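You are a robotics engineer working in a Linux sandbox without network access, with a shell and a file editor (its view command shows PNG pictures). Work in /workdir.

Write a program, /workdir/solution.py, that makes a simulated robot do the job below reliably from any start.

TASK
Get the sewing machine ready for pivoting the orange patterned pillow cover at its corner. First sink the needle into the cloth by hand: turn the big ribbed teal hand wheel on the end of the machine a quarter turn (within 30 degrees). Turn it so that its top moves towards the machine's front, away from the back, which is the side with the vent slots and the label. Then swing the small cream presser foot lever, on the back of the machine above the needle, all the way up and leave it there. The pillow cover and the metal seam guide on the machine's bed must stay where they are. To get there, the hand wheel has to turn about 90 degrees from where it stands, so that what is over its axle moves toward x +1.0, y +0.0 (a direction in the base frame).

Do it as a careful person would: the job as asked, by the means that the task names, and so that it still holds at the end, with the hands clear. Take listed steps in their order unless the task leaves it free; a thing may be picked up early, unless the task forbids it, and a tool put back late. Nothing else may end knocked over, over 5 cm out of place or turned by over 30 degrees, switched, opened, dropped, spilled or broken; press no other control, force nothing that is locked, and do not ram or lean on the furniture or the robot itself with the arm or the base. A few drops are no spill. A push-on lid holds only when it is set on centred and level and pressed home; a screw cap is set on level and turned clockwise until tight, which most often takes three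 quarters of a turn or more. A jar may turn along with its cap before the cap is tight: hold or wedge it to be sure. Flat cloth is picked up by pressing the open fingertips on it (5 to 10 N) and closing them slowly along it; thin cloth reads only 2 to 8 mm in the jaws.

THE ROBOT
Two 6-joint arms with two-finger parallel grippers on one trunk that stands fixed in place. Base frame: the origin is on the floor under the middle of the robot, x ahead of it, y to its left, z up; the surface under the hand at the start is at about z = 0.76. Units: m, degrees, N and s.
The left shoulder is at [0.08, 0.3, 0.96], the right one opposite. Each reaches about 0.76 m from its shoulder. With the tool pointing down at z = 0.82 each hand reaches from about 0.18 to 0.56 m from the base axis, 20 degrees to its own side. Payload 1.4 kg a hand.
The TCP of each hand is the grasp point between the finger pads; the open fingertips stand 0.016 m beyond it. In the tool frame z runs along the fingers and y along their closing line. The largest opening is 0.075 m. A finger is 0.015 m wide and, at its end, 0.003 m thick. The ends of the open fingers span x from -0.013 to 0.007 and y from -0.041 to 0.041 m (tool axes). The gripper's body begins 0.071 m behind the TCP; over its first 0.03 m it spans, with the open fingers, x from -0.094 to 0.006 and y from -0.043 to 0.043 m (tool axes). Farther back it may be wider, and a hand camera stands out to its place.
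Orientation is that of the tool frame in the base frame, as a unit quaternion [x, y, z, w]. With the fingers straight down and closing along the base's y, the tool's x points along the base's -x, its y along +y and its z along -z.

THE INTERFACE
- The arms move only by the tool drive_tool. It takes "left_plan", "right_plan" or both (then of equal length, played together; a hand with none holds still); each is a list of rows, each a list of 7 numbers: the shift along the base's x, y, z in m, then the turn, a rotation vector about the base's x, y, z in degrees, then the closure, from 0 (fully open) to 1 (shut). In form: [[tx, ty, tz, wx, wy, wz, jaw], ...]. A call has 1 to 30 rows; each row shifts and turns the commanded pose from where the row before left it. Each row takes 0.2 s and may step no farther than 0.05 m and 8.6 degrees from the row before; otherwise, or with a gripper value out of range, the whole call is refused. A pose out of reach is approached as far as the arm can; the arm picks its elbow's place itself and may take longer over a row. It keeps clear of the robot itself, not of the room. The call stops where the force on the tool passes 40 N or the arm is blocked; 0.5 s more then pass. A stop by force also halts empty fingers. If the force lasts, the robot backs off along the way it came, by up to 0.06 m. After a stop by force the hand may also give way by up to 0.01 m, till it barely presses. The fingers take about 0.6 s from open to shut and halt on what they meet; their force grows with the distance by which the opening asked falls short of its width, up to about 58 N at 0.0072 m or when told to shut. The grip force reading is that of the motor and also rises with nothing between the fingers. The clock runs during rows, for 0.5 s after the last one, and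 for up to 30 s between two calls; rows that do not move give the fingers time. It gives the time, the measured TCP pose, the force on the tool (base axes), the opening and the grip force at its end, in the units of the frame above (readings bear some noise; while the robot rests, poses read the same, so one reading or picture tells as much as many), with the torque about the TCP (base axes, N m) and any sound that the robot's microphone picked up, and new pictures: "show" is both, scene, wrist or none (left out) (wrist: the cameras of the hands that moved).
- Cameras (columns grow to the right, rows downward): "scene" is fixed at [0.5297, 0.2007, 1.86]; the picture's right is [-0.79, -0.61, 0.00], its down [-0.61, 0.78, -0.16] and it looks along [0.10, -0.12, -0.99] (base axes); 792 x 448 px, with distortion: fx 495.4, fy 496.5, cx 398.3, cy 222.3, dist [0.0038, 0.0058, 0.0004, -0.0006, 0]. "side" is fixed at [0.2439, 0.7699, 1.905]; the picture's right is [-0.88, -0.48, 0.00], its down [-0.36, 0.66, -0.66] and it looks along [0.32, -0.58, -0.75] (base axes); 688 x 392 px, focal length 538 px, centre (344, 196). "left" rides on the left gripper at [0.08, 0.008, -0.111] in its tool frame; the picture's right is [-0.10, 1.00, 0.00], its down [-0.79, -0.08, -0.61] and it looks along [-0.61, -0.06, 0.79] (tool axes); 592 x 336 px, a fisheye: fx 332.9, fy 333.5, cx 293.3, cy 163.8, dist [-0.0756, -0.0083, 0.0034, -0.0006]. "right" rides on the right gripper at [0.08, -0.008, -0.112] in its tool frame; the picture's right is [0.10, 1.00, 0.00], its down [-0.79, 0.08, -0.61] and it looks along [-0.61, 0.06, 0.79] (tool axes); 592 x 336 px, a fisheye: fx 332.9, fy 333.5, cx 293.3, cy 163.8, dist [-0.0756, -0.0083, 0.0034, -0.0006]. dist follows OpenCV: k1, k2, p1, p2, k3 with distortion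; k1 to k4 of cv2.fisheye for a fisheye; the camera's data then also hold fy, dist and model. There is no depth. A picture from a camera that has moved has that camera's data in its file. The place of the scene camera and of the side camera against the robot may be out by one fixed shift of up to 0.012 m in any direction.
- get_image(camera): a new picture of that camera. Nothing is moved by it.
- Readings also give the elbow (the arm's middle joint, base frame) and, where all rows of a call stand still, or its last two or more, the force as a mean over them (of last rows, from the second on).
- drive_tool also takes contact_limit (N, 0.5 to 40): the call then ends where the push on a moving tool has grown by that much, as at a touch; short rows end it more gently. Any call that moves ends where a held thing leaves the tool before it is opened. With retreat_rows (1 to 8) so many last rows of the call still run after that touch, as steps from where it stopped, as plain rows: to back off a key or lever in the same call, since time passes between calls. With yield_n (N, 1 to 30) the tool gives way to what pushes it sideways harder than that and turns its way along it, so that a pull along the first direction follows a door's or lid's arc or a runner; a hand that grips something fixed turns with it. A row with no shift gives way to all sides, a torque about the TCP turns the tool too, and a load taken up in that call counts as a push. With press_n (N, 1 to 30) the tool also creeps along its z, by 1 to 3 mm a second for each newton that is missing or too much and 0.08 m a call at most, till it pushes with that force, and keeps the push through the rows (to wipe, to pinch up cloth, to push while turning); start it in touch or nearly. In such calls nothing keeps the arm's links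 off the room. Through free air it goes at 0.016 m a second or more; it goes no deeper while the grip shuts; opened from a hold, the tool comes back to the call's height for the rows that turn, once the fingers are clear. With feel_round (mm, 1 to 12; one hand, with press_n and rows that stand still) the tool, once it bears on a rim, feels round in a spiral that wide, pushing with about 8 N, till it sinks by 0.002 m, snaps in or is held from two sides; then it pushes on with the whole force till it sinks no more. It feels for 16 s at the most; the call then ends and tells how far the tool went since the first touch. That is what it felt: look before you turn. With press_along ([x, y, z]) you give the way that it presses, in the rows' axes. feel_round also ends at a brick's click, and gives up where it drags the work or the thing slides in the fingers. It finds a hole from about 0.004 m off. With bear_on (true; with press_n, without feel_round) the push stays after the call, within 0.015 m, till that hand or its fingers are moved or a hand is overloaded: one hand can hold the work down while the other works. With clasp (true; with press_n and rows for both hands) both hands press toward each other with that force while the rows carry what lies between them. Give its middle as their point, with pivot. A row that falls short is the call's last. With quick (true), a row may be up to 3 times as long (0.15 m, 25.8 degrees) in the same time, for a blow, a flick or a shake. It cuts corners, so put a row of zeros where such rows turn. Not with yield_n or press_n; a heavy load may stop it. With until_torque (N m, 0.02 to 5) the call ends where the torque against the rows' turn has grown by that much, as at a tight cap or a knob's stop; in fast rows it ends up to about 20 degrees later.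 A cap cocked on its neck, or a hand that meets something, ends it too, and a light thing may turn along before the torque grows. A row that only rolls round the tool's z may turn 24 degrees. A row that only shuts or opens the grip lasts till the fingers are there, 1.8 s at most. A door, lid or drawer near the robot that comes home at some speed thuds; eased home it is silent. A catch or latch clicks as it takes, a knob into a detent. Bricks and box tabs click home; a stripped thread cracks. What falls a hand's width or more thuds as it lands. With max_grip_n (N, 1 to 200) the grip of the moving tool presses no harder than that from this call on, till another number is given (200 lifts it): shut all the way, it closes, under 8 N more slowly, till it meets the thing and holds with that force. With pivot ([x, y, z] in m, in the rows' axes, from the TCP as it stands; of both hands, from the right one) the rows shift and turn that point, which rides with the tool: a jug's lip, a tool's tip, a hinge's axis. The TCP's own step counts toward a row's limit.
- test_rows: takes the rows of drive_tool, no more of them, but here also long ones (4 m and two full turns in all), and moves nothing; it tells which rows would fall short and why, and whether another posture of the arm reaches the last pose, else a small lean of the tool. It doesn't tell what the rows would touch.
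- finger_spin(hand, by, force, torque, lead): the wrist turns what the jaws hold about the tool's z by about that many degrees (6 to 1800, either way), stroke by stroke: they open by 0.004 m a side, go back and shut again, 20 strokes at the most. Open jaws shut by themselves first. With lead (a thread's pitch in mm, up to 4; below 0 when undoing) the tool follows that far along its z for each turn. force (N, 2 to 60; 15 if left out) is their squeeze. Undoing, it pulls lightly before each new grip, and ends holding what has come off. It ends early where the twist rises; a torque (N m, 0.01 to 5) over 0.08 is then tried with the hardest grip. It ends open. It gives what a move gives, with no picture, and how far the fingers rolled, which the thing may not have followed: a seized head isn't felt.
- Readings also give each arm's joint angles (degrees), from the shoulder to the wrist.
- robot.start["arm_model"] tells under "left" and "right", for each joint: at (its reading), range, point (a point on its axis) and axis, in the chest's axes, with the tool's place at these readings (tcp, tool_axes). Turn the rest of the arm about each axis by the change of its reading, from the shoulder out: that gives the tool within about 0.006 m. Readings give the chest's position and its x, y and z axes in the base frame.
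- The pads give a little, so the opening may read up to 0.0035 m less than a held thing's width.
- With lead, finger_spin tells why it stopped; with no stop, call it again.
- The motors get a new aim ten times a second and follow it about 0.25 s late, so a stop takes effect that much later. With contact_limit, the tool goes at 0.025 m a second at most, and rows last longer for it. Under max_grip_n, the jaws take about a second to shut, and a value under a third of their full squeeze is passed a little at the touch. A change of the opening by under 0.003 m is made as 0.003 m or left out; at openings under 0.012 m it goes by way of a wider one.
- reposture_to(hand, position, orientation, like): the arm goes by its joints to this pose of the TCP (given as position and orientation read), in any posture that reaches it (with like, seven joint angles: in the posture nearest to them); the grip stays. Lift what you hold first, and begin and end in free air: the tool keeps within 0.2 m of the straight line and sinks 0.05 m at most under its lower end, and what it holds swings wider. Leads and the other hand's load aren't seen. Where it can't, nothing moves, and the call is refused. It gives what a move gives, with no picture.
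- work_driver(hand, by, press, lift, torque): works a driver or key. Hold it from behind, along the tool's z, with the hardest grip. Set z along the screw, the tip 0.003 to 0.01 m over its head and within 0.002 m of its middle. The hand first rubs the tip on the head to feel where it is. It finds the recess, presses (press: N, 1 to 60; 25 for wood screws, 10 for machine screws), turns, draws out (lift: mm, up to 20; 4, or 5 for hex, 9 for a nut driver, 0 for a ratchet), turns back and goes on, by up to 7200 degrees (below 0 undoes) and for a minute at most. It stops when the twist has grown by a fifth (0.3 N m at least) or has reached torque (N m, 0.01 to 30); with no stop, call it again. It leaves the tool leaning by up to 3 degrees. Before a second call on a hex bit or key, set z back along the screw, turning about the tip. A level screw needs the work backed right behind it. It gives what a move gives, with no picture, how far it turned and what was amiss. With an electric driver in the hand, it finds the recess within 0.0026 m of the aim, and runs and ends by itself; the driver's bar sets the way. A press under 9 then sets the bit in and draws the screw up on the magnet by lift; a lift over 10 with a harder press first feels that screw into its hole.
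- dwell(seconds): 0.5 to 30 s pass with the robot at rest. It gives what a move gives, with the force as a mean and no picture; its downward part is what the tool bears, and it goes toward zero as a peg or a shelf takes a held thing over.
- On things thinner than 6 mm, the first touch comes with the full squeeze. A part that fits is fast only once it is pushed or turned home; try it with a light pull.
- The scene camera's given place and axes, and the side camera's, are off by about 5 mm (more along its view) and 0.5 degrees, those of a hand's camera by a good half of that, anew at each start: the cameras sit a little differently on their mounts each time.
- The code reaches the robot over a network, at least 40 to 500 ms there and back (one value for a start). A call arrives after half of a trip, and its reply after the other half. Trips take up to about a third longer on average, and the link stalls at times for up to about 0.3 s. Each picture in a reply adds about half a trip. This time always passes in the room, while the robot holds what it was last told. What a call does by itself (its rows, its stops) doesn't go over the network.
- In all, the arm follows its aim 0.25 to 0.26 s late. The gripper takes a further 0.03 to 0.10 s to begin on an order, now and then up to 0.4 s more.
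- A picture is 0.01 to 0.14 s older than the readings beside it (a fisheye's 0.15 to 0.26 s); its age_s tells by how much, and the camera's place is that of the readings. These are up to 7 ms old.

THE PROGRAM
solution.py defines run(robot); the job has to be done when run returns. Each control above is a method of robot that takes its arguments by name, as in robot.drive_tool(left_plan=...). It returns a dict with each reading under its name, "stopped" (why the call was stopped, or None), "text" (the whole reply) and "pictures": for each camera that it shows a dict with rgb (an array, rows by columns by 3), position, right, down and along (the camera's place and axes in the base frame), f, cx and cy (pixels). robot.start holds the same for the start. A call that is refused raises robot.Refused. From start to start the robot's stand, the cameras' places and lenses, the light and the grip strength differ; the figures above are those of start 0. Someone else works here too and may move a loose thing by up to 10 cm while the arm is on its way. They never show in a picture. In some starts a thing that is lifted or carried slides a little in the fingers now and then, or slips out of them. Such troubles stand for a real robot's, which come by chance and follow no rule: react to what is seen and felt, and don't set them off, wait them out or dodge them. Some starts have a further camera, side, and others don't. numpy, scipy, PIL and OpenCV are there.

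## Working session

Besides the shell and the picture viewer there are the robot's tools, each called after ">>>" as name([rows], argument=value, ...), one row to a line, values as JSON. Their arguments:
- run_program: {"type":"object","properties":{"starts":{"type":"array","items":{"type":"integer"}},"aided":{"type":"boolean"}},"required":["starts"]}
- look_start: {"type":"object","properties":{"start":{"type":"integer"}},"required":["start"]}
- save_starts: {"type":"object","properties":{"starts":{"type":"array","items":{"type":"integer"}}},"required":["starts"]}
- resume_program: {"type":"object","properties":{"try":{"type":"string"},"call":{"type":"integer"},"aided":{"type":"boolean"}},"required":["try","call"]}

Start 0 reads:
time: 0.0
left_position: [0.3961, 0.2977, 0.8882]
left_orientation: [0.004, 1.0, -0.003, -0.002]
left_ft_force: [-0.4, -0.7, -0.2]
left_ft_torque: [-0.03, 0.0, 0.03]
left_gripper_width: 0.0749
left_finger_force: 0.0
left_joint angles: [0.3, 26.5, 0.0, 92.9, 60.8, 89.7, -0.2]
left_elbow: [0.198, 0.2989, 1.1959]
right_position: [0.3956, -0.2984, 0.8854]
right_orientation: [-0.003, 1.0, 0.004, -0.004]
right_ft_force: [-0.1, -0.7, 0.5]
right_ft_torque: [0.02, -0.02, -0.02]
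right_gripper_width: 0.0749
right_finger_force: 0.1
right_joint angles: [0.1, 26.7, 0.0, 93.2, 60.4, 89.6, -0.2]
right_elbow: [0.199, -0.2999, 1.1959]
chest position: [-0.0001, -0.0, 0.9601]
chest axes: [[1.0, 0.0, 0.0], [0.0, 1.0, 0.0], [0.0, 0.0, 1.0]]
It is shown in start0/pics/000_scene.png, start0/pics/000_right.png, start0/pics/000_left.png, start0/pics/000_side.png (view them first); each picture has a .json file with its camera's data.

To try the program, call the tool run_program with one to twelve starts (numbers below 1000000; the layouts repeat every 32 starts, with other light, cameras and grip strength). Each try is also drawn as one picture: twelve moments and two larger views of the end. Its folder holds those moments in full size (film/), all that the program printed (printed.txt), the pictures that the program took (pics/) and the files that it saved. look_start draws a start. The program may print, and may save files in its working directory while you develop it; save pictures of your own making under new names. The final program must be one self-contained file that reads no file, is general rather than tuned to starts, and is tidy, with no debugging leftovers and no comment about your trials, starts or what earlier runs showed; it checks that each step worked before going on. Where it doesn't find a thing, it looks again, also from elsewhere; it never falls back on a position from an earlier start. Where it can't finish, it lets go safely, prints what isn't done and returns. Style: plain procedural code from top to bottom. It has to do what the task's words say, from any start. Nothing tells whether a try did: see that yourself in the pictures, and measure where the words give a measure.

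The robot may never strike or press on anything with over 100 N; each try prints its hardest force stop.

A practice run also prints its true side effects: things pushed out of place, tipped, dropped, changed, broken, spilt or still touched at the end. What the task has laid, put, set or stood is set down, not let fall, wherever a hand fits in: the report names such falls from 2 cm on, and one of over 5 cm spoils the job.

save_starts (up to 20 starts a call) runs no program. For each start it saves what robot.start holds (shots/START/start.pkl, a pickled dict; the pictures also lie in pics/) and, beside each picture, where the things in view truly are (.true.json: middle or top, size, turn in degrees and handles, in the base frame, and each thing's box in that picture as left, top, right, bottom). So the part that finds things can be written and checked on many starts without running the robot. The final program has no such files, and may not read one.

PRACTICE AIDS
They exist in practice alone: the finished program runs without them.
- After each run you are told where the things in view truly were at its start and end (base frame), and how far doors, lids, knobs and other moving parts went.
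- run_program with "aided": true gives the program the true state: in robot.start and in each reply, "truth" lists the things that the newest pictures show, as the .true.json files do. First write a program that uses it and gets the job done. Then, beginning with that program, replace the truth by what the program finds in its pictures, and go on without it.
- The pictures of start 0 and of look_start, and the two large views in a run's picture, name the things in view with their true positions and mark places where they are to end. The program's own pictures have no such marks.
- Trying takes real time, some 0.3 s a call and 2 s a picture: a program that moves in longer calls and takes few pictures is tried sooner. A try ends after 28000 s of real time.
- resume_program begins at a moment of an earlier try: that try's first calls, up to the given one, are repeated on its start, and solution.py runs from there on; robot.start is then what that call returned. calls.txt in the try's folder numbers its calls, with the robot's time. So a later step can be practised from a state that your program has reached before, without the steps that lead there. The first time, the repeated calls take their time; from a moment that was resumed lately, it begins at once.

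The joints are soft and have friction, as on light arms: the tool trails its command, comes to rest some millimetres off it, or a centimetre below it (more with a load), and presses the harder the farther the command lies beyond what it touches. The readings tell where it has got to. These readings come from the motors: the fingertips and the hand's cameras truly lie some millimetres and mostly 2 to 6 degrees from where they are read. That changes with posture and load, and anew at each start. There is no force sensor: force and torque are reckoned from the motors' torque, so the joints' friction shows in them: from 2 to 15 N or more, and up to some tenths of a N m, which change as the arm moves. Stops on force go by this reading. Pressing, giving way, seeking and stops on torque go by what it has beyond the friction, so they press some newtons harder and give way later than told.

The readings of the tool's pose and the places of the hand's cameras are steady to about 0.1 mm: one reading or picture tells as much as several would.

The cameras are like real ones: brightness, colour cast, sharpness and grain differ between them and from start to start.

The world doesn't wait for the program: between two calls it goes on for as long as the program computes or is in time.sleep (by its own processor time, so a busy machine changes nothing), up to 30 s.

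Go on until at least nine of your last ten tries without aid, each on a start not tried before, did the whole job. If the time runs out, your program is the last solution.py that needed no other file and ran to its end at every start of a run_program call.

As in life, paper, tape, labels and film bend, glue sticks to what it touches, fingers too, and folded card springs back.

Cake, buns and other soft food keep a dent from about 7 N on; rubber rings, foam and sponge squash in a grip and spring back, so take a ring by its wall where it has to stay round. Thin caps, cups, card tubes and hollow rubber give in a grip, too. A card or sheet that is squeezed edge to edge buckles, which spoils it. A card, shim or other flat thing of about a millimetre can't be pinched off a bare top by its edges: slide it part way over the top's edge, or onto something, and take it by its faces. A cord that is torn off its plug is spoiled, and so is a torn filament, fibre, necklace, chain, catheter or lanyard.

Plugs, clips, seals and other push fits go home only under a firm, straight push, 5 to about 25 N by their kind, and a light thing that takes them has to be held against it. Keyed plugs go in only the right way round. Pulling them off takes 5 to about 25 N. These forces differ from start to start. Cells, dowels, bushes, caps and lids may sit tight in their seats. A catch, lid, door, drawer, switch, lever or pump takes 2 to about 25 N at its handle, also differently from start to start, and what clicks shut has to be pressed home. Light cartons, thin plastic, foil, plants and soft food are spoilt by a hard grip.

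```bash
cd /workdir; ls -laR . | head -50; cat start0/pics/*.json
```

```text
.:
total 16
drwxr-xr-x  4 agent agent 4096 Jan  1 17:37 .
drwxr-xr-x 22 root  root  4096 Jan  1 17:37 ..
drwxr-xr-x  2 agent agent 4096 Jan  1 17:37 pics
drwxr-xr-x  3 agent agent 4096 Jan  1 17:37 start0

./pics:
total 8
drwxr-xr-x 2 agent agent 4096 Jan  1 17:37 .
drwxr-xr-x 4 agent agent 4096 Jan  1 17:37 ..

./start0:
total 12
drwxr-xr-x 3 agent agent 4096 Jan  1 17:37 .
drwxr-xr-x 4 agent agent 4096 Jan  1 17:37 ..
drwxr-xr-x 2 agent agent 4096 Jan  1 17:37 pics

./start0/pics:
total 1456
drwxr-xr-x 2 agent agent   4096 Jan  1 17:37 .
drwxr-xr-x 3 agent agent   4096 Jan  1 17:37 ..
-rw-r--r-- 1 agent agent    277 Jan  1  1970 000_left.json
-rw-r--r-- 1 agent agent 262008 Jan  1  1970 000_left.png
-rw-r--r-- 1 agent agent    277 Jan  1  1970 000_right.json
-rw-r--r-- 1 agent agent 241340 Jan  1  1970 000_right.png
-rw-r--r-- 1 agent agent    273 Jan  1  1970 000_scene.json
-rw-r--r-- 1 agent agent 582765 Jan  1  1970 000_scene.png
-rw-r--r-- 1 agent agent    198 Jan  1  1970 000_side.json
-rw-r--r-- 1 agent agent 375799 Jan  1  1970 000_side.png
{"position": [0.3164, 0.307, 0.9989], "right": [0.1072, 0.9942, -0.0051], "down": [0.7886, -0.0819, 0.6095], "along": [0.6056, -0.0694, -0.7928], "f": 332.9, "cx": 293.3, "cy": 163.8, "fy": 333.5, "dist": [-0.0756, -0.0083, 0.0034, -0.0006], "model": "fisheye", "age_s": 0.252}{"position": [0.3146, -0.3082, 0.9975], "right": [-0.1011, 0.9948, 0.0083], "down": [0.7909, 0.0753, 0.6073], "along": [0.6035, 0.0679, -0.7944], "f": 332.9, "cx": 293.3, "cy": 163.8, "fy": 333.5, "dist": [-0.0756, -0.0083, 0.0034, -0.0006], "model": "fisheye", "age_s": 0.236}{"position": [0.5297, 0.2007, 1.86], "right": [-0.7889, -0.6145, 0.0], "down": [-0.6068, 0.779, -0.1578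], "along": [0.097, -0.1245, -0.9875], "f": 495.4, "cx": 398.3, "cy": 222.3, "fy": 496.5, "dist": [0.0038, 0.0058, 0.0004, -0.0006, 0], "model": "radial", "age_s": 0.084}{"position": [0.2439, 0.7699, 1.905], "right": [-0.8767, -0.4811, 0.0], "down": [-0.3631, 0.6615, -0.6562], "along": [0.3157, -0.5752, -0.7546], "f": 538.5, "cx": 344.0, "cy": 196.0, "age_s": 0.078}
```

View /workdir/start0/pics/000_scene.png

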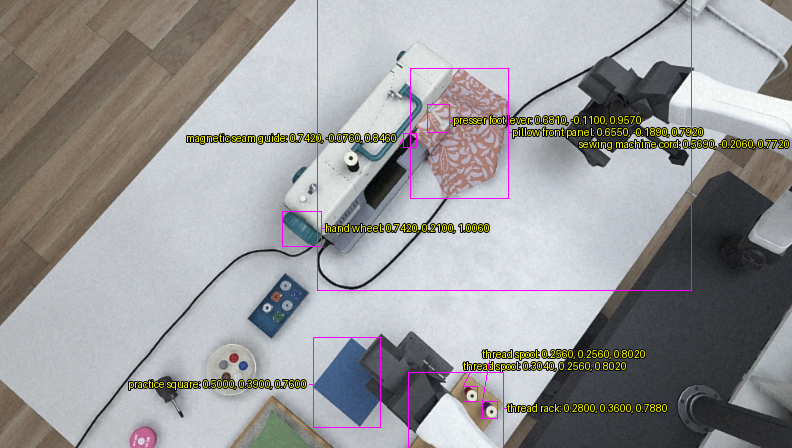

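View /workdir/start0/pics/000_side.png

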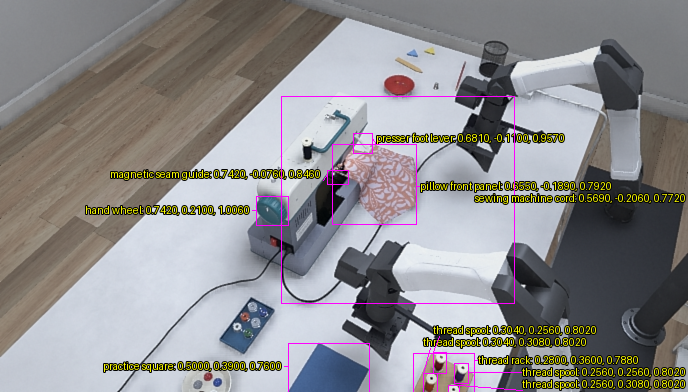

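View /workdir/start0/pics/000_left.png

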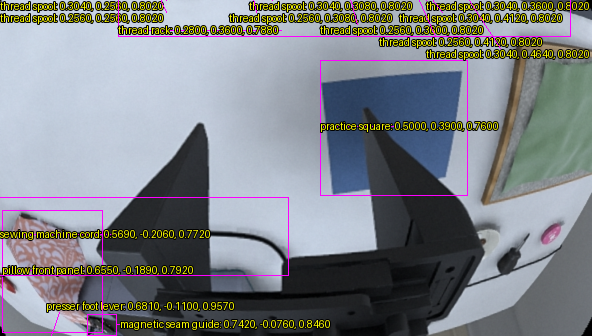

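View /workdir/start0/pics/000_right.png

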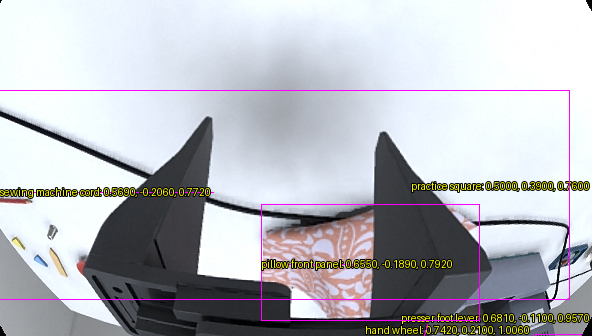

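>>> save_starts(starts=[0,1,2,3,4,5,6,7,8,9,10,11,12,13,14,15])

```text
shots/0: start.pkl, pics/000_scene.true.json, pics/000_right.true.json, pics/000_left.true.json, pics/000_side.true.json
shots/1: start.pkl, pics/000_scene.true.json, pics/000_right.true.json, pics/000_left.true.json, pics/000_side.true.json
shots/2: start.pkl, pics/000_scene.true.json, pics/000_right.true.json, pics/000_left.true.json, pics/000_side.true.json
shots/3: start.pkl, pics/000_scene.true.json, pics/000_right.true.json, pics/000_left.true.json, pics/000_side.true.json
shots/4: start.pkl, pics/000_scene.true.json, pics/000_right.true.json, pics/000_left.true.json, pics/000_side.true.json
shots/5: start.pkl, pics/000_scene.true.json, pics/000_right.true.json, pics/000_left.true.json, pics/000_side.true.json
shots/6: start.pkl, pics/000_scene.true.json, pics/000_right.true.json, pics/000_left.true.json, pics/000_side.true.json
shots/7: start.pkl, pics/000_scene.true.json, pics/000_right.true.json, pics/000_left.true.json, pics/000_side.true.json
shots/8: start.pkl, pics/000_scene.true.json, pics/000_right.true.json, pics/000_left.true.json, pics/000_side.true.json
shots/9: start.pkl, pics/000_scene.true.json, pics/000_right.true.json, pics/000_left.true.json, pics/000_side.true.json
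shots/10: start.pkl, pics/000_scene.true.json, pics/000_right.true.json, pics/000_left.true.json, pics/000_side.true.json
shots/11: start.pkl, pics/000_scene.true.json, pics/000_right.true.json, pics/000_left.true.json, pics/000_side.true.json
shots/12: start.pkl, pics/000_scene.true.json, pics/000_right.true.json, pics/000_left.true.json, pics/000_side.true.json
shots/13: start.pkl, pics/000_scene.true.json, pics/000_right.true.json, pics/000_left.true.json, pics/000_side.true.json
shots/14: start.pkl, pics/000_scene.true.json, pics/000_right.true.json, pics/000_left.true.json, pics/000_side.true.json
shots/15: start.pkl, pics/000_scene.true.json, pics/000_right.true.json, pics/000_left.true.json, pics/000_side.true.json
```

```bash
cd /workdir; nproc; free -g; python3 -c "import numpy, scipy, cv2, PIL; print(numpy.__version__, scipy.__version__, cv2.__version__)"; pip list 2>/dev/null | head -50
```

```text
2
               total        used        free      shared  buff/cache   available
Mem:               3           0           3           0           0           3
Swap:              0           0           0
2.3.5 1.16.1 4.12.0
```

```bash
cd /workdir; ls shots/0 shots/0/pics; cat shots/0/pics/000_scene.true.json; echo; python3 -c "
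import pickle
s=pickle.load(open('shots/0/start.pkl','rb'))
for k,v in s.items():
    if k=='pictures':
        for c,p in v.items(): print(c,{a:(b if a!='rgb' else b.shape) for a,b in p.items()})
    else: print(k,':',v)
"
```

```text
shots/0:
pics
start.pkl

shots/0/pics:
000_left.json
000_left.png
000_left.true.json
000_right.json
000_right.png
000_right.true.json
000_scene.json
000_scene.png
000_scene.true.json
000_side.json
000_side.png
000_side.true.json
{"time_s": 0.0, "things": [{"name": "hand wheel", "centre": [0.742, 0.21, 1.006], "handles": [[0.742, 0.212, 1.006]], "moves": "turns", "axis": [0.0, 1.0, 0.0], "pivot": [0.742, 0.21, 1.006], "now": 0.0, "shut_open": [0.0, 360.0], "box": [282, 211, 321, 246]}, {"name": "presser foot lever", "centre": [0.681, -0.11, 0.957], "handles": [[0.673, -0.11, 0.95]], "moves": "turns", "axis": [0.0, 1.0, 0.0], "pivot": [0.707, -0.11, 0.979], "now": -0.0, "shut_open": [0.0, 70.0], "box": [427, 104, 449, 132]}, {"name": "pillow front panel", "centre": [0.655, -0.189, 0.792], "corners": [[0.617, -0.312, 0.766], [0.755, -0.313, 0.761], [0.767, -0.088, 0.843], [0.59, -0.042, 0.767]], "top_z": 0.846, "own_corners": [[0.755, -0.313, 0.761], [0.767, -0.088, 0.843], [0.59, -0.042, 0.767], [0.656, -0.204, 0.766]], "lies_open": 0.71, "box": [410, 68, 508, 198]}, {"name": "magnetic seam guide", "centre": [0.742, -0.076, 0.846], "size": [0.022, 0.054, 0.013], "yaw": 90.0, "tilt": 0, "foot_top_z": [0.84, 0.853], "box": [403, 133, 416, 147]}, {"name": "thread spool", "centre": [0.304, 0.308, 0.802], "size": [0.021, 0.021, 0.056], "yaw": 90.0, "tilt": 0, "foot_top_z": [0.774, 0.83]}, {"name": "thread spool", "centre": [0.304, 0.256, 0.802], "size": [0.021, 0.021, 0.056], "yaw": 90.0, "tilt": 0, "foot_top_z": [0.774, 0.83], "box": [463, 386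, 477, 401]}, {"name": "thread spool", "centre": [0.304, 0.36, 0.802], "size": [0.021, 0.021, 0.056], "yaw": 90.0, "tilt": 0, "foot_top_z": [0.774, 0.83]}, {"name": "thread spool", "centre": [0.256, 0.308, 0.802], "size": [0.021, 0.021, 0.056], "yaw": 90.0, "tilt": 0, "foot_top_z": [0.774, 0.83]}, {"name": "thread spool", "centre": [0.256, 0.256, 0.802], "size": [0.021, 0.021, 0.056], "yaw": 90.0, "tilt": 0, "foot_top_z": [0.774, 0.83], "box": [482, 401, 497, 418]}, {"name": "thread spool", "centre": [0.304, 0.412, 0.802], "size": [0.021, 0.021, 0.056], "yaw": 90.0, "tilt": 0, "foot_top_z": [0.774, 0.83]}, {"name": "thread spool", "centre": [0.256, 0.36, 0.802], "size": [0.021, 0.021, 0.056], "yaw": 90.0, "tilt": 0, "foot_top_z": [0.774, 0.83]}, {"name": "thread rack", "centre": [0.28, 0.36, 0.788], "size": [0.26, 0.1, 0.056], "yaw": 90.0, "tilt": 0, "foot_top_z": [0.76, 0.816], "box": [408, 372, 503, 449]}, {"name": "practice square", "centre": [0.5, 0.39, 0.76], "corners": [[0.435, 0.455, 0.76], [0.435, 0.325, 0.76], [0.565, 0.325, 0.76], [0.565, 0.455, 0.76]], "top_z": 0.76, "own_corners": [[0.565, 0.325, 0.76], [0.565, 0.455, 0.76], [0.435, 0.455, 0.76], [0.435, 0.325, 0.76]], "lies_open": 1.0, "box": [313, 337, 380, 427]}, {"name": "thread spool", "centre": [0.256, 0.412, 0.802], "size": [0.021, 0.021, 0.056], "yaw": 90.0, "tilt": 0, "foot_top_z": [0.774, 0.83]}, {"name": "thread spool", "centre": [0.304, 0.464, 0.802], "size": [0.021, 0.021, 0.056], "yaw": 90.0, "tilt": 0, "foot_top_z": [0.774, 0.83]}, {"name": "sewing machine cord", "centre": [0.569, -0.206, 0.772], "corners": [[0.44, -0.786, 0.805], [0.44, -0.786, 0.805], [0.707, 0.248, 0.829], [0.636, 0.247, 0.764]], "top_z": 0.862, "box": [317, -5, 691, 290]}]}
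stopped : None
text : time: 0.0
left_position: [0.3961, 0.2977, 0.8882]
left_orientation: [0.004, 1.0, -0.003, -0.002]
left_ft_force: [-0.4, -0.7, -0.2]
left_ft_torque: [-0.03, 0.0, 0.03]
left_gripper_width: 0.0749
left_finger_force: 0.0
left_joint angles: [0.3, 26.5, 0.0, 92.9, 60.8, 89.7, -0.2]
left_elbow: [0.198, 0.2989, 1.1959]
right_position: [0.3956, -0.2984, 0.8854]
right_orientation: [-0.003, 1.0, 0.004, -0.004]
right_ft_force: [-0.1, -0.7, 0.5]
right_ft_torque: [0.02, -0.02, -0.02]
right_gripper_width: 0.0749
right_finger_force: 0.1
right_joint angles: [0.1, 26.7, 0.0, 93.2, 60.4, 89.6, -0.2]
right_elbow: [0.199, -0.2999, 1.1959]
chest position: [-0.0001, -0.0, 0.9601]
chest axes: [[1.0, 0.0, 0.0], [0.0, 1.0, 0.0], [0.0, 0.0, 1.0]]
time : 0.0
left_position : [0.3961, 0.2977, 0.8882]
left_orientation : [0.004, 1.0, -0.003, -0.002]
left_ft_force : [-0.4, -0.7, -0.2]
left_ft_torque : [-0.03, 0.0, 0.03]
left_gripper_width : 0.0749
left_finger_force : 0.0
left_joint angles : [0.3, 26.5, 0.0, 92.9, 60.8, 89.7, -0.2]
left_elbow : [0.198, 0.2989, 1.1959]
right_position : [0.3956, -0.2984, 0.8854]
right_orientation : [-0.003, 1.0, 0.004, -0.004]
right_ft_force : [-0.1, -0.7, 0.5]
right_ft_torque : [0.02, -0.02, -0.02]
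right_gripper_width : 0.0749
right_finger_force : 0.1
right_joint angles : [0.1, 26.7, 0.0, 93.2, 60.4, 89.6, -0.2]
right_elbow : [0.199, -0.2999, 1.1959]
chest position : [-0.0001, -0.0, 0.9601]
chest axes : [[1.0, 0.0, 0.0], [0.0, 1.0, 0.0], [0.0, 0.0, 1.0]]
scene {'position': array([0.5297, 0.2007, 1.86  ]), 'right': array([-0.7889, -0.6145,  0.    ]), 'down': array([-0.6068,  0.779 , -0.1578]), 'along': array([ 0.097 , -0.1245, -0.9875]), 'f': 495.4, 'cx': 398.3, 'cy': 222.3, 'fy': 496.5, 'dist': array([ 0.0038,  0.0058,  0.0004, -0.0006,  0.    ]), 'model': 'radial', 'age_s': 0.084, 'rgb': (448, 792, 3)}
right {'position': array([ 0.3146, -0.3082,  0.9975]), 'right': array([-0.1011,  0.9948,  0.0083]), 'down': array([0.7909, 0.0753, 0.6073]), 'along': array([ 0.6035,  0.0679, -0.7944]), 'f': 332.9, 'cx': 293.3, 'cy': 163.8, 'fy': 333.5, 'dist': array([-0.0756, -0.0083,  0.0034, -0.0006]), 'model': 'fisheye', 'age_s': 0.236, 'rgb': (336, 592, 3)}
left {'position': array([0.3164, 0.307 , 0.9989]), 'right': array([ 0.1072,  0.9942, -0.0051]), 'down': array([ 0.7886, -0.0819,  0.6095]), 'along': array([ 0.6056, -0.0694, -0.7928]), 'f': 332.9, 'cx': 293.3, 'cy': 163.8, 'fy': 333.5, 'dist': array([-0.0756, -0.0083,  0.0034, -0.0006]), 'model': 'fisheye', 'age_s': 0.252, 'rgb': (336, 592, 3)}
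side {'position': array([0.2439, 0.7699, 1.905 ]), 'right': array([-0.8767, -0.4811,  0.    ]), 'down': array([-0.3631,  0.6615, -0.6562]), 'along': array([ 0.3157, -0.5752, -0.7546]), 'f': 538.5, 'cx': 344.0, 'cy': 196.0, 'age_s': 0.078, 'rgb': (392, 688, 3)}
arm_model : {'left': {'at': [0.29, 26.52, 0.0, 92.89, 60.78, 89.7, -0.21], 'range': [[-148.0, 173.0], [-88.0, 118.0], [0.0, 0.0], [2.0, 175.0], [-88.0, 88.0], [2.0, 178.0], [-118.0, 118.0]], 'point': [[0.06, 0.3, -0.0409], [0.08, 0.2999, 0.0], [0.08, 0.2999, 0.0], [0.1979, 0.2993, 0.2362], [0.4408, 0.298, 0.1682], [0.48, 0.2978, 0.0941], [0.4404, 0.2979, 0.0589]], 'axis': [[0.0, 0.0, -1.0], [0.0051, 1.0, 0.0], [0.0, 0.0, 0.0], [0.0051, 1.0, 0.0], [0.0051, 1.0, 0.0], [1.0, -0.0051, -0.0032], [0.0032, 0.0052, 1.0]], 'slides': [False, False, False, False, False, False, False], 'tcp': [0.396, 0.2976, -0.0719], 'tool_axes': [[-1.0, 0.0088, 0.0032], [0.0087, 0.9999, -0.0052], [-0.0032, -0.0052, -1.0]]}, 'right': {'at': [0.06, 26.72, 0.0, 93.22, 60.42, 89.57, -0.22], 'range': [[-148.0, 173.0], [-88.0, 118.0], [0.0, 0.0], [2.0, 175.0], [-88.0, 88.0], [2.0, 178.0], [-118.0, 118.0]], 'point': [[0.06, -0.3, -0.0409], [0.08, -0.3, 0.0], [0.08, -0.3, 0.0], [0.1987, -0.2998, 0.2358], [0.441, -0.2996, 0.1655], [0.48, -0.2996, 0.0913], [0.4403, -0.2993, 0.0562]], 'axis': [[0.0, 0.0, 1.0], [-0.001, 1.0, 0.0], [0.0, 0.0, 0.0], [-0.001, 1.0, 0.0], [-0.001, 1.0, 0.0], [-1.0, -0.001, 0.0062], [-0.0062, 0.0075, -1.0]], 'slides': [False, False, False, False, False, False, False], 'tcp': [0.3955, -0.2986, -0.0745], 'tool_axes': [[-1.0, -0.0048, 0.0062], [-0.0047, 1.0, 0.0075], [-0.0062, 0.0075, -1.0]]}}
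```

>>> save_starts(starts=[16,17,18,19])

```text
shots/16: start.pkl, pics/000_scene.true.json, pics/000_right.true.json, pics/000_left.true.json, pics/000_side.true.json
shots/17: start.pkl, pics/000_scene.true.json, pics/000_right.true.json, pics/000_left.true.json, pics/000_side.true.json
shots/18: start.pkl, pics/000_scene.true.json, pics/000_right.true.json, pics/000_left.true.json, pics/000_side.true.json
shots/19: start.pkl, pics/000_scene.true.json, pics/000_right.true.json, pics/000_left.true.json, pics/000_side.true.json
```

```bash
cd /workdir; cat > summ.py <<'E'
import pickle, json, glob, numpy as np, cv2, sys
ids=sorted(int(p.split('/')[1]) for p in glob.glob('shots/*'))
for i in ids:
    s=pickle.load(open(f'shots/{i}/start.pkl','rb'))
    T={}
    for f in glob.glob(f'shots/{i}/pics/*.true.json'):
        for t in json.load(open(f))['things']: T[t['name']]=t
    w=T.get('hand wheel',{}); l=T.get('presser foot lever',{})
    print(i,list(s['pictures']), 'W',w.get('pivot'),w.get('axis'),w.get('now'),'L',l.get('pivot'),l.get('handles'),l.get('axis'),l.get('now'),l.get('shut_open'))
    print('    ',s['left_position'],s['right_position'],s['pictures']['scene']['position'],s['pictures']['scene']['rgb'].shape,s['pictures']['scene']['f'], s['pictures']['left']['rgb'].shape, s['pictures']['left']['f'],s['pictures']['left'].get('model'), T.get('magnetic seam guide',{}).get('centre'), s['chest position'])
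E
python3 summ.py
python3 - <<'E'
import pickle, numpy as np, cv2
for k in range(0,20,6):
    ims=[]
    for i in range(k,k+6):
        if i<20:
            im=pickle.load(open(f'/workdir/shots/{i}/start.pkl','rb'))['pictures']['scene']['rgb'][:,:,::-1].copy()
            im=cv2.resize(im,(792,448)); cv2.putText(im,str(i),(5,25),0,1,(0,0,255),2)
        else: im=np.zeros((448,792,3),np.uint8)
        ims.append(im)
    cv2.imwrite(f'/workdir/pics/sheet{k}.png',np.vstack([np.hstack(ims[j:j+2]) for j in (0,2,4)]))
E
```

```text
0 ['scene', 'right', 'left', 'side'] W [0.742, 0.21, 1.006] [0.0, 1.0, 0.0] 0.0 L [0.707, -0.11, 0.979] [[0.673, -0.11, 0.95]] [0.0, 1.0, 0.0] -0.0 [0.0, 70.0]
     [0.3961, 0.2977, 0.8882] [0.3956, -0.2984, 0.8854] [0.5297 0.2007 1.86  ] (448, 792, 3) 495.4 (336, 592, 3) 332.9 fisheye [0.742, -0.076, 0.846] [-0.0001, -0.0, 0.9601]
1 ['scene', 'right', 'left', 'side'] W [0.692, 0.16, 1.006] [0.0, 1.0, 0.0] 0.0 L [0.657, -0.16, 0.979] [[0.623, -0.16, 0.95]] [0.0, 1.0, 0.0] -0.0 [0.0, 70.0]
     [0.3976, 0.3026, 0.8853] [0.3965, -0.3025, 0.8845] [ 0.3536 -0.2522  1.792 ] (448, 792, 3) 466.0 (336, 592, 3) 332.9 fisheye [0.692, -0.126, 0.846] [-0.0001, 0.0, 0.9598]
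2 ['scene', 'right', 'left', 'side'] W [0.742, 0.16, 1.006] [0.0, 1.0, 0.0] 0.0 L [0.707, -0.16, 0.979] [[0.673, -0.16, 0.95]] [0.0, 1.0, 0.0] -0.0 [0.0, 70.0]
     [0.3967, 0.3004, 0.8847] [0.3975, -0.2977, 0.8744] [0.4653 0.2139 2.1807] (448, 792, 3) 597.4 (336, 592, 3) 332.9 fisheye [0.742, -0.126, 0.846] [0.0, 0.0001, 0.9601]
3 ['scene', 'right', 'left', 'side'] W [0.742, 0.21, 1.006] [0.0, 1.0, 0.0] 0.0 L [0.707, -0.11, 0.979] [[0.673, -0.11, 0.95]] [0.0, 1.0, 0.0] -0.0 [0.0, 70.0]
     [0.3984, 0.2973, 0.8849] [0.3941, -0.2976, 0.8841] [ 0.3478 -0.3598  2.1463] (448, 792, 3) 597.4 (336, 592, 3) 332.9 fisheye [0.742, -0.076, 0.846] [0.0001, -0.0, 0.9601]
4 ['scene', 'right', 'left', 'side'] W [0.692, 0.16, 1.006] [0.0, 1.0, 0.0] 0.0 L [0.657, -0.16, 0.979] [[0.623, -0.16, 0.95]] [0.0, 1.0, 0.0] -0.0 [0.0, 70.0]
     [0.3982, 0.3001, 0.8976] [0.3962, -0.3002, 0.8842] [ 0.5265 -0.2389  1.8184] (448, 792, 3) 452.4 (336, 592, 3) 332.9 fisheye [0.692, -0.126, 0.846] [-0.0001, 0.0, 0.96]
5 ['scene', 'right', 'left', 'side'] W [0.742, 0.16, 1.006] [0.0, 1.0, 0.0] 0.0 L [0.707, -0.16, 0.979] [[0.673, -0.16, 0.95]] [0.0, 1.0, 0.0] -0.0 [0.0, 70.0]
     [0.3977, 0.3006, 0.8855] [0.3988, -0.301, 0.8843] [ 0.5002 -0.4118  2.1301] (448, 792, 3) 597.4 (336, 592, 3) 332.9 fisheye [0.742, -0.126, 0.846] [0.0001, -0.0, 0.9599]
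6 ['scene', 'right', 'left', 'side'] W [0.742, 0.21, 1.006] [0.0, 1.0, 0.0] 0.0 L [0.707, -0.11, 0.979] [[0.673, -0.11, 0.95]] [0.0, 1.0, 0.0] -0.0 [0.0, 70.0]
     [0.3985, 0.3, 0.8858] [0.3994, -0.2999, 0.8857] [0.5403 0.1616 1.8678] (448, 792, 3) 533.9 (336, 592, 3) 332.9 fisheye [0.742, -0.076, 0.846] [0.0002, 0.0001, 0.9601]
7 ['scene', 'right', 'left', 'side'] W [0.692, 0.16, 1.006] [0.0, 1.0, 0.0] 0.0 L [0.657, -0.16, 0.979] [[0.623, -0.16, 0.95]] [0.0, 1.0, 0.0] -0.0 [0.0, 70.0]
     [0.3967, 0.2979, 0.8865] [0.3946, -0.3003, 0.8856] [ 0.3569 -0.4079  2.117 ] (448, 792, 3) 597.4 (336, 592, 3) 332.9 fisheye [0.692, -0.126, 0.846] [0.0001, 0.0001, 0.9597]
8 ['scene', 'right', 'left', 'side'] W [0.742, 0.16, 1.006] [0.0, 1.0, 0.0] 0.0 L [0.707, -0.16, 0.979] [[0.673, -0.16, 0.95]] [0.0, 1.0, 0.0] -0.0 [0.0, 70.0]
     [0.3976, 0.3001, 0.886] [0.3991, -0.3007, 0.8844] [0.5474 0.1759 1.8376] (448, 792, 3) 449.4 (336, 592, 3) 332.9 fisheye [0.742, -0.126, 0.846] [-0.0001, 0.0, 0.9599]
9 ['scene', 'right', 'left', 'side'] W [0.742, 0.21, 1.006] [0.0, 1.0, 0.0] 0.0 L [0.707, -0.11, 0.979] [[0.673, -0.11, 0.95]] [0.0, 1.0, 0.0] -0.0 [0.0, 70.0]
     [0.3972, 0.2972, 0.8859] [0.3975, -0.3007, 0.885] [ 0.4529 -0.2401  1.8327] (448, 792, 3) 469.6 (336, 592, 3) 332.9 fisheye [0.742, -0.076, 0.846] [0.0001, -0.0001, 0.9601]
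10 ['scene', 'right', 'left', 'side'] W [0.692, 0.16, 1.006] [0.0, 1.0, 0.0] 0.0 L [0.657, -0.16, 0.979] [[0.623, -0.16, 0.95]] [0.0, 1.0, 0.0] -0.0 [0.0, 70.0]
     [0.3979, 0.2966, 0.8857] [0.398, -0.3013, 0.8845] [ 0.4221 -0.3753  2.1384] (448, 792, 3) 597.4 (336, 592, 3) 332.9 fisheye [0.692, -0.126, 0.846] [-0.0001, 0.0, 0.9597]
11 ['scene', 'right', 'left', 'side'] W [0.742, 0.16, 1.006] [0.0, 1.0, 0.0] 0.0 L [0.707, -0.16, 0.979] [[0.673, -0.16, 0.95]] [0.0, 1.0, 0.0] -0.0 [0.0, 70.0]
     [0.3933, 0.2988, 0.8924] [0.3962, -0.3008, 0.8847] [0.5581 0.1043 1.8515] (448, 792, 3) 506.7 (336, 592, 3) 332.9 fisheye [0.742, -0.126, 0.846] [-0.0001, 0.0001, 0.9601]
12 ['scene', 'right', 'left', 'side'] W [0.742, 0.21, 1.006] [0.0, 1.0, 0.0] 0.0 L [0.707, -0.11, 0.979] [[0.673, -0.11, 0.95]] [0.0, 1.0, 0.0] -0.0 [0.0, 70.0]
     [0.3974, 0.2995, 0.8853] [0.3984, -0.3027, 0.8846] [0.538  0.1817 1.8652] (448, 792, 3) 501.9 (336, 592, 3) 332.9 fisheye [0.742, -0.076, 0.846] [0.0001, 0.0001, 0.96]
13 ['scene', 'right', 'left', 'side'] W [0.692, 0.16, 1.006] [0.0, 1.0, 0.0] 0.0 L [0.657, -0.16, 0.979] [[0.623, -0.16, 0.95]] [0.0, 1.0, 0.0] -0.0 [0.0, 70.0]
     [0.3932, 0.3006, 0.8913] [0.397, -0.3014, 0.8845] [ 0.34   -0.2614  1.7859] (448, 792, 3) 467.4 (336, 592, 3) 332.9 fisheye [0.692, -0.126, 0.846] [0.0, -0.0002, 0.9601]
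14 ['scene', 'right', 'left', 'side'] W [0.742, 0.16, 1.006] [0.0, 1.0, 0.0] 0.0 L [0.707, -0.16, 0.979] [[0.673, -0.16, 0.95]] [0.0, 1.0, 0.0] -0.0 [0.0, 70.0]
     [0.3974, 0.2976, 0.8853] [0.3981, -0.3001, 0.8852] [ 0.4811 -0.2432  1.816 ] (448, 792, 3) 452.7 (336, 592, 3) 332.9 fisheye [0.742, -0.126, 0.846] [0.0, 0.0001, 0.96]
15 ['scene', 'right', 'left', 'side'] W [0.742, 0.21, 1.006] [0.0, 1.0, 0.0] 0.0 L [0.707, -0.11, 0.979] [[0.673, -0.11, 0.95]] [0.0, 1.0, 0.0] -0.0 [0.0, 70.0]
     [0.398, 0.3015, 0.8864] [0.3977, -0.2977, 0.8845] [ 0.3851 -0.2163  1.8235] (448, 792, 3) 483.7 (336, 592, 3) 332.9 fisheye [0.742, -0.076, 0.846] [-0.0002, -0.0, 0.96]
16 ['scene', 'right', 'left', 'side'] W [0.692, 0.16, 1.006] [0.0, 1.0, 0.0] 0.0 L [0.657, -0.16, 0.979] [[0.623, -0.16, 0.95]] [0.0, 1.0, 0.0] -0.0 [0.0, 70.0]
     [0.3966, 0.3007, 0.8858] [0.3972, -0.3009, 0.8848] [0.4388 0.218  2.1793] (448, 792, 3) 597.4 (336, 592, 3) 332.9 fisheye [0.692, -0.126, 0.846] [0.0001, 0.0, 0.9601]
17 ['scene', 'right', 'left', 'side'] W [0.742, 0.16, 1.006] [0.0, 1.0, 0.0] 0.0 L [0.707, -0.16, 0.979] [[0.673, -0.16, 0.95]] [0.0, 1.0, 0.0] -0.0 [0.0, 70.0]
     [0.3931, 0.2972, 0.8912] [0.397, -0.303, 0.8843] [ 0.5783 -0.2633  1.8189] (448, 792, 3) 453.6 (336, 592, 3) 332.9 fisheye [0.742, -0.126, 0.846] [-0.0, 0.0002, 0.96]
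18 ['scene', 'right', 'left', 'side'] W [0.742, 0.21, 1.006] [0.0, 1.0, 0.0] 0.0 L [0.707, -0.11, 0.979] [[0.673, -0.11, 0.95]] [0.0, 1.0, 0.0] -0.0 [0.0, 70.0]
     [0.3973, 0.2999, 0.8846] [0.3993, -0.3001, 0.8843] [ 0.3053 -0.3489  2.1406] (448, 792, 3) 597.4 (336, 592, 3) 332.9 fisheye [0.742, -0.076, 0.846] [-0.0, 0.0001, 0.96]
19 ['scene', 'right', 'left', 'side'] W [0.692, 0.16, 1.006] [0.0, 1.0, 0.0] 0.0 L [0.657, -0.16, 0.979] [[0.623, -0.16, 0.95]] [0.0, 1.0, 0.0] -0.0 [0.0, 70.0]
     [0.3964, 0.2975, 0.8872] [0.3952, -0.298, 0.8839] [0.495  0.1133 1.8448] (448, 792, 3) 511.7 (336, 592, 3) 332.9 fisheye [0.692, -0.126, 0.846] [-0.0001, -0.0, 0.9598]
```

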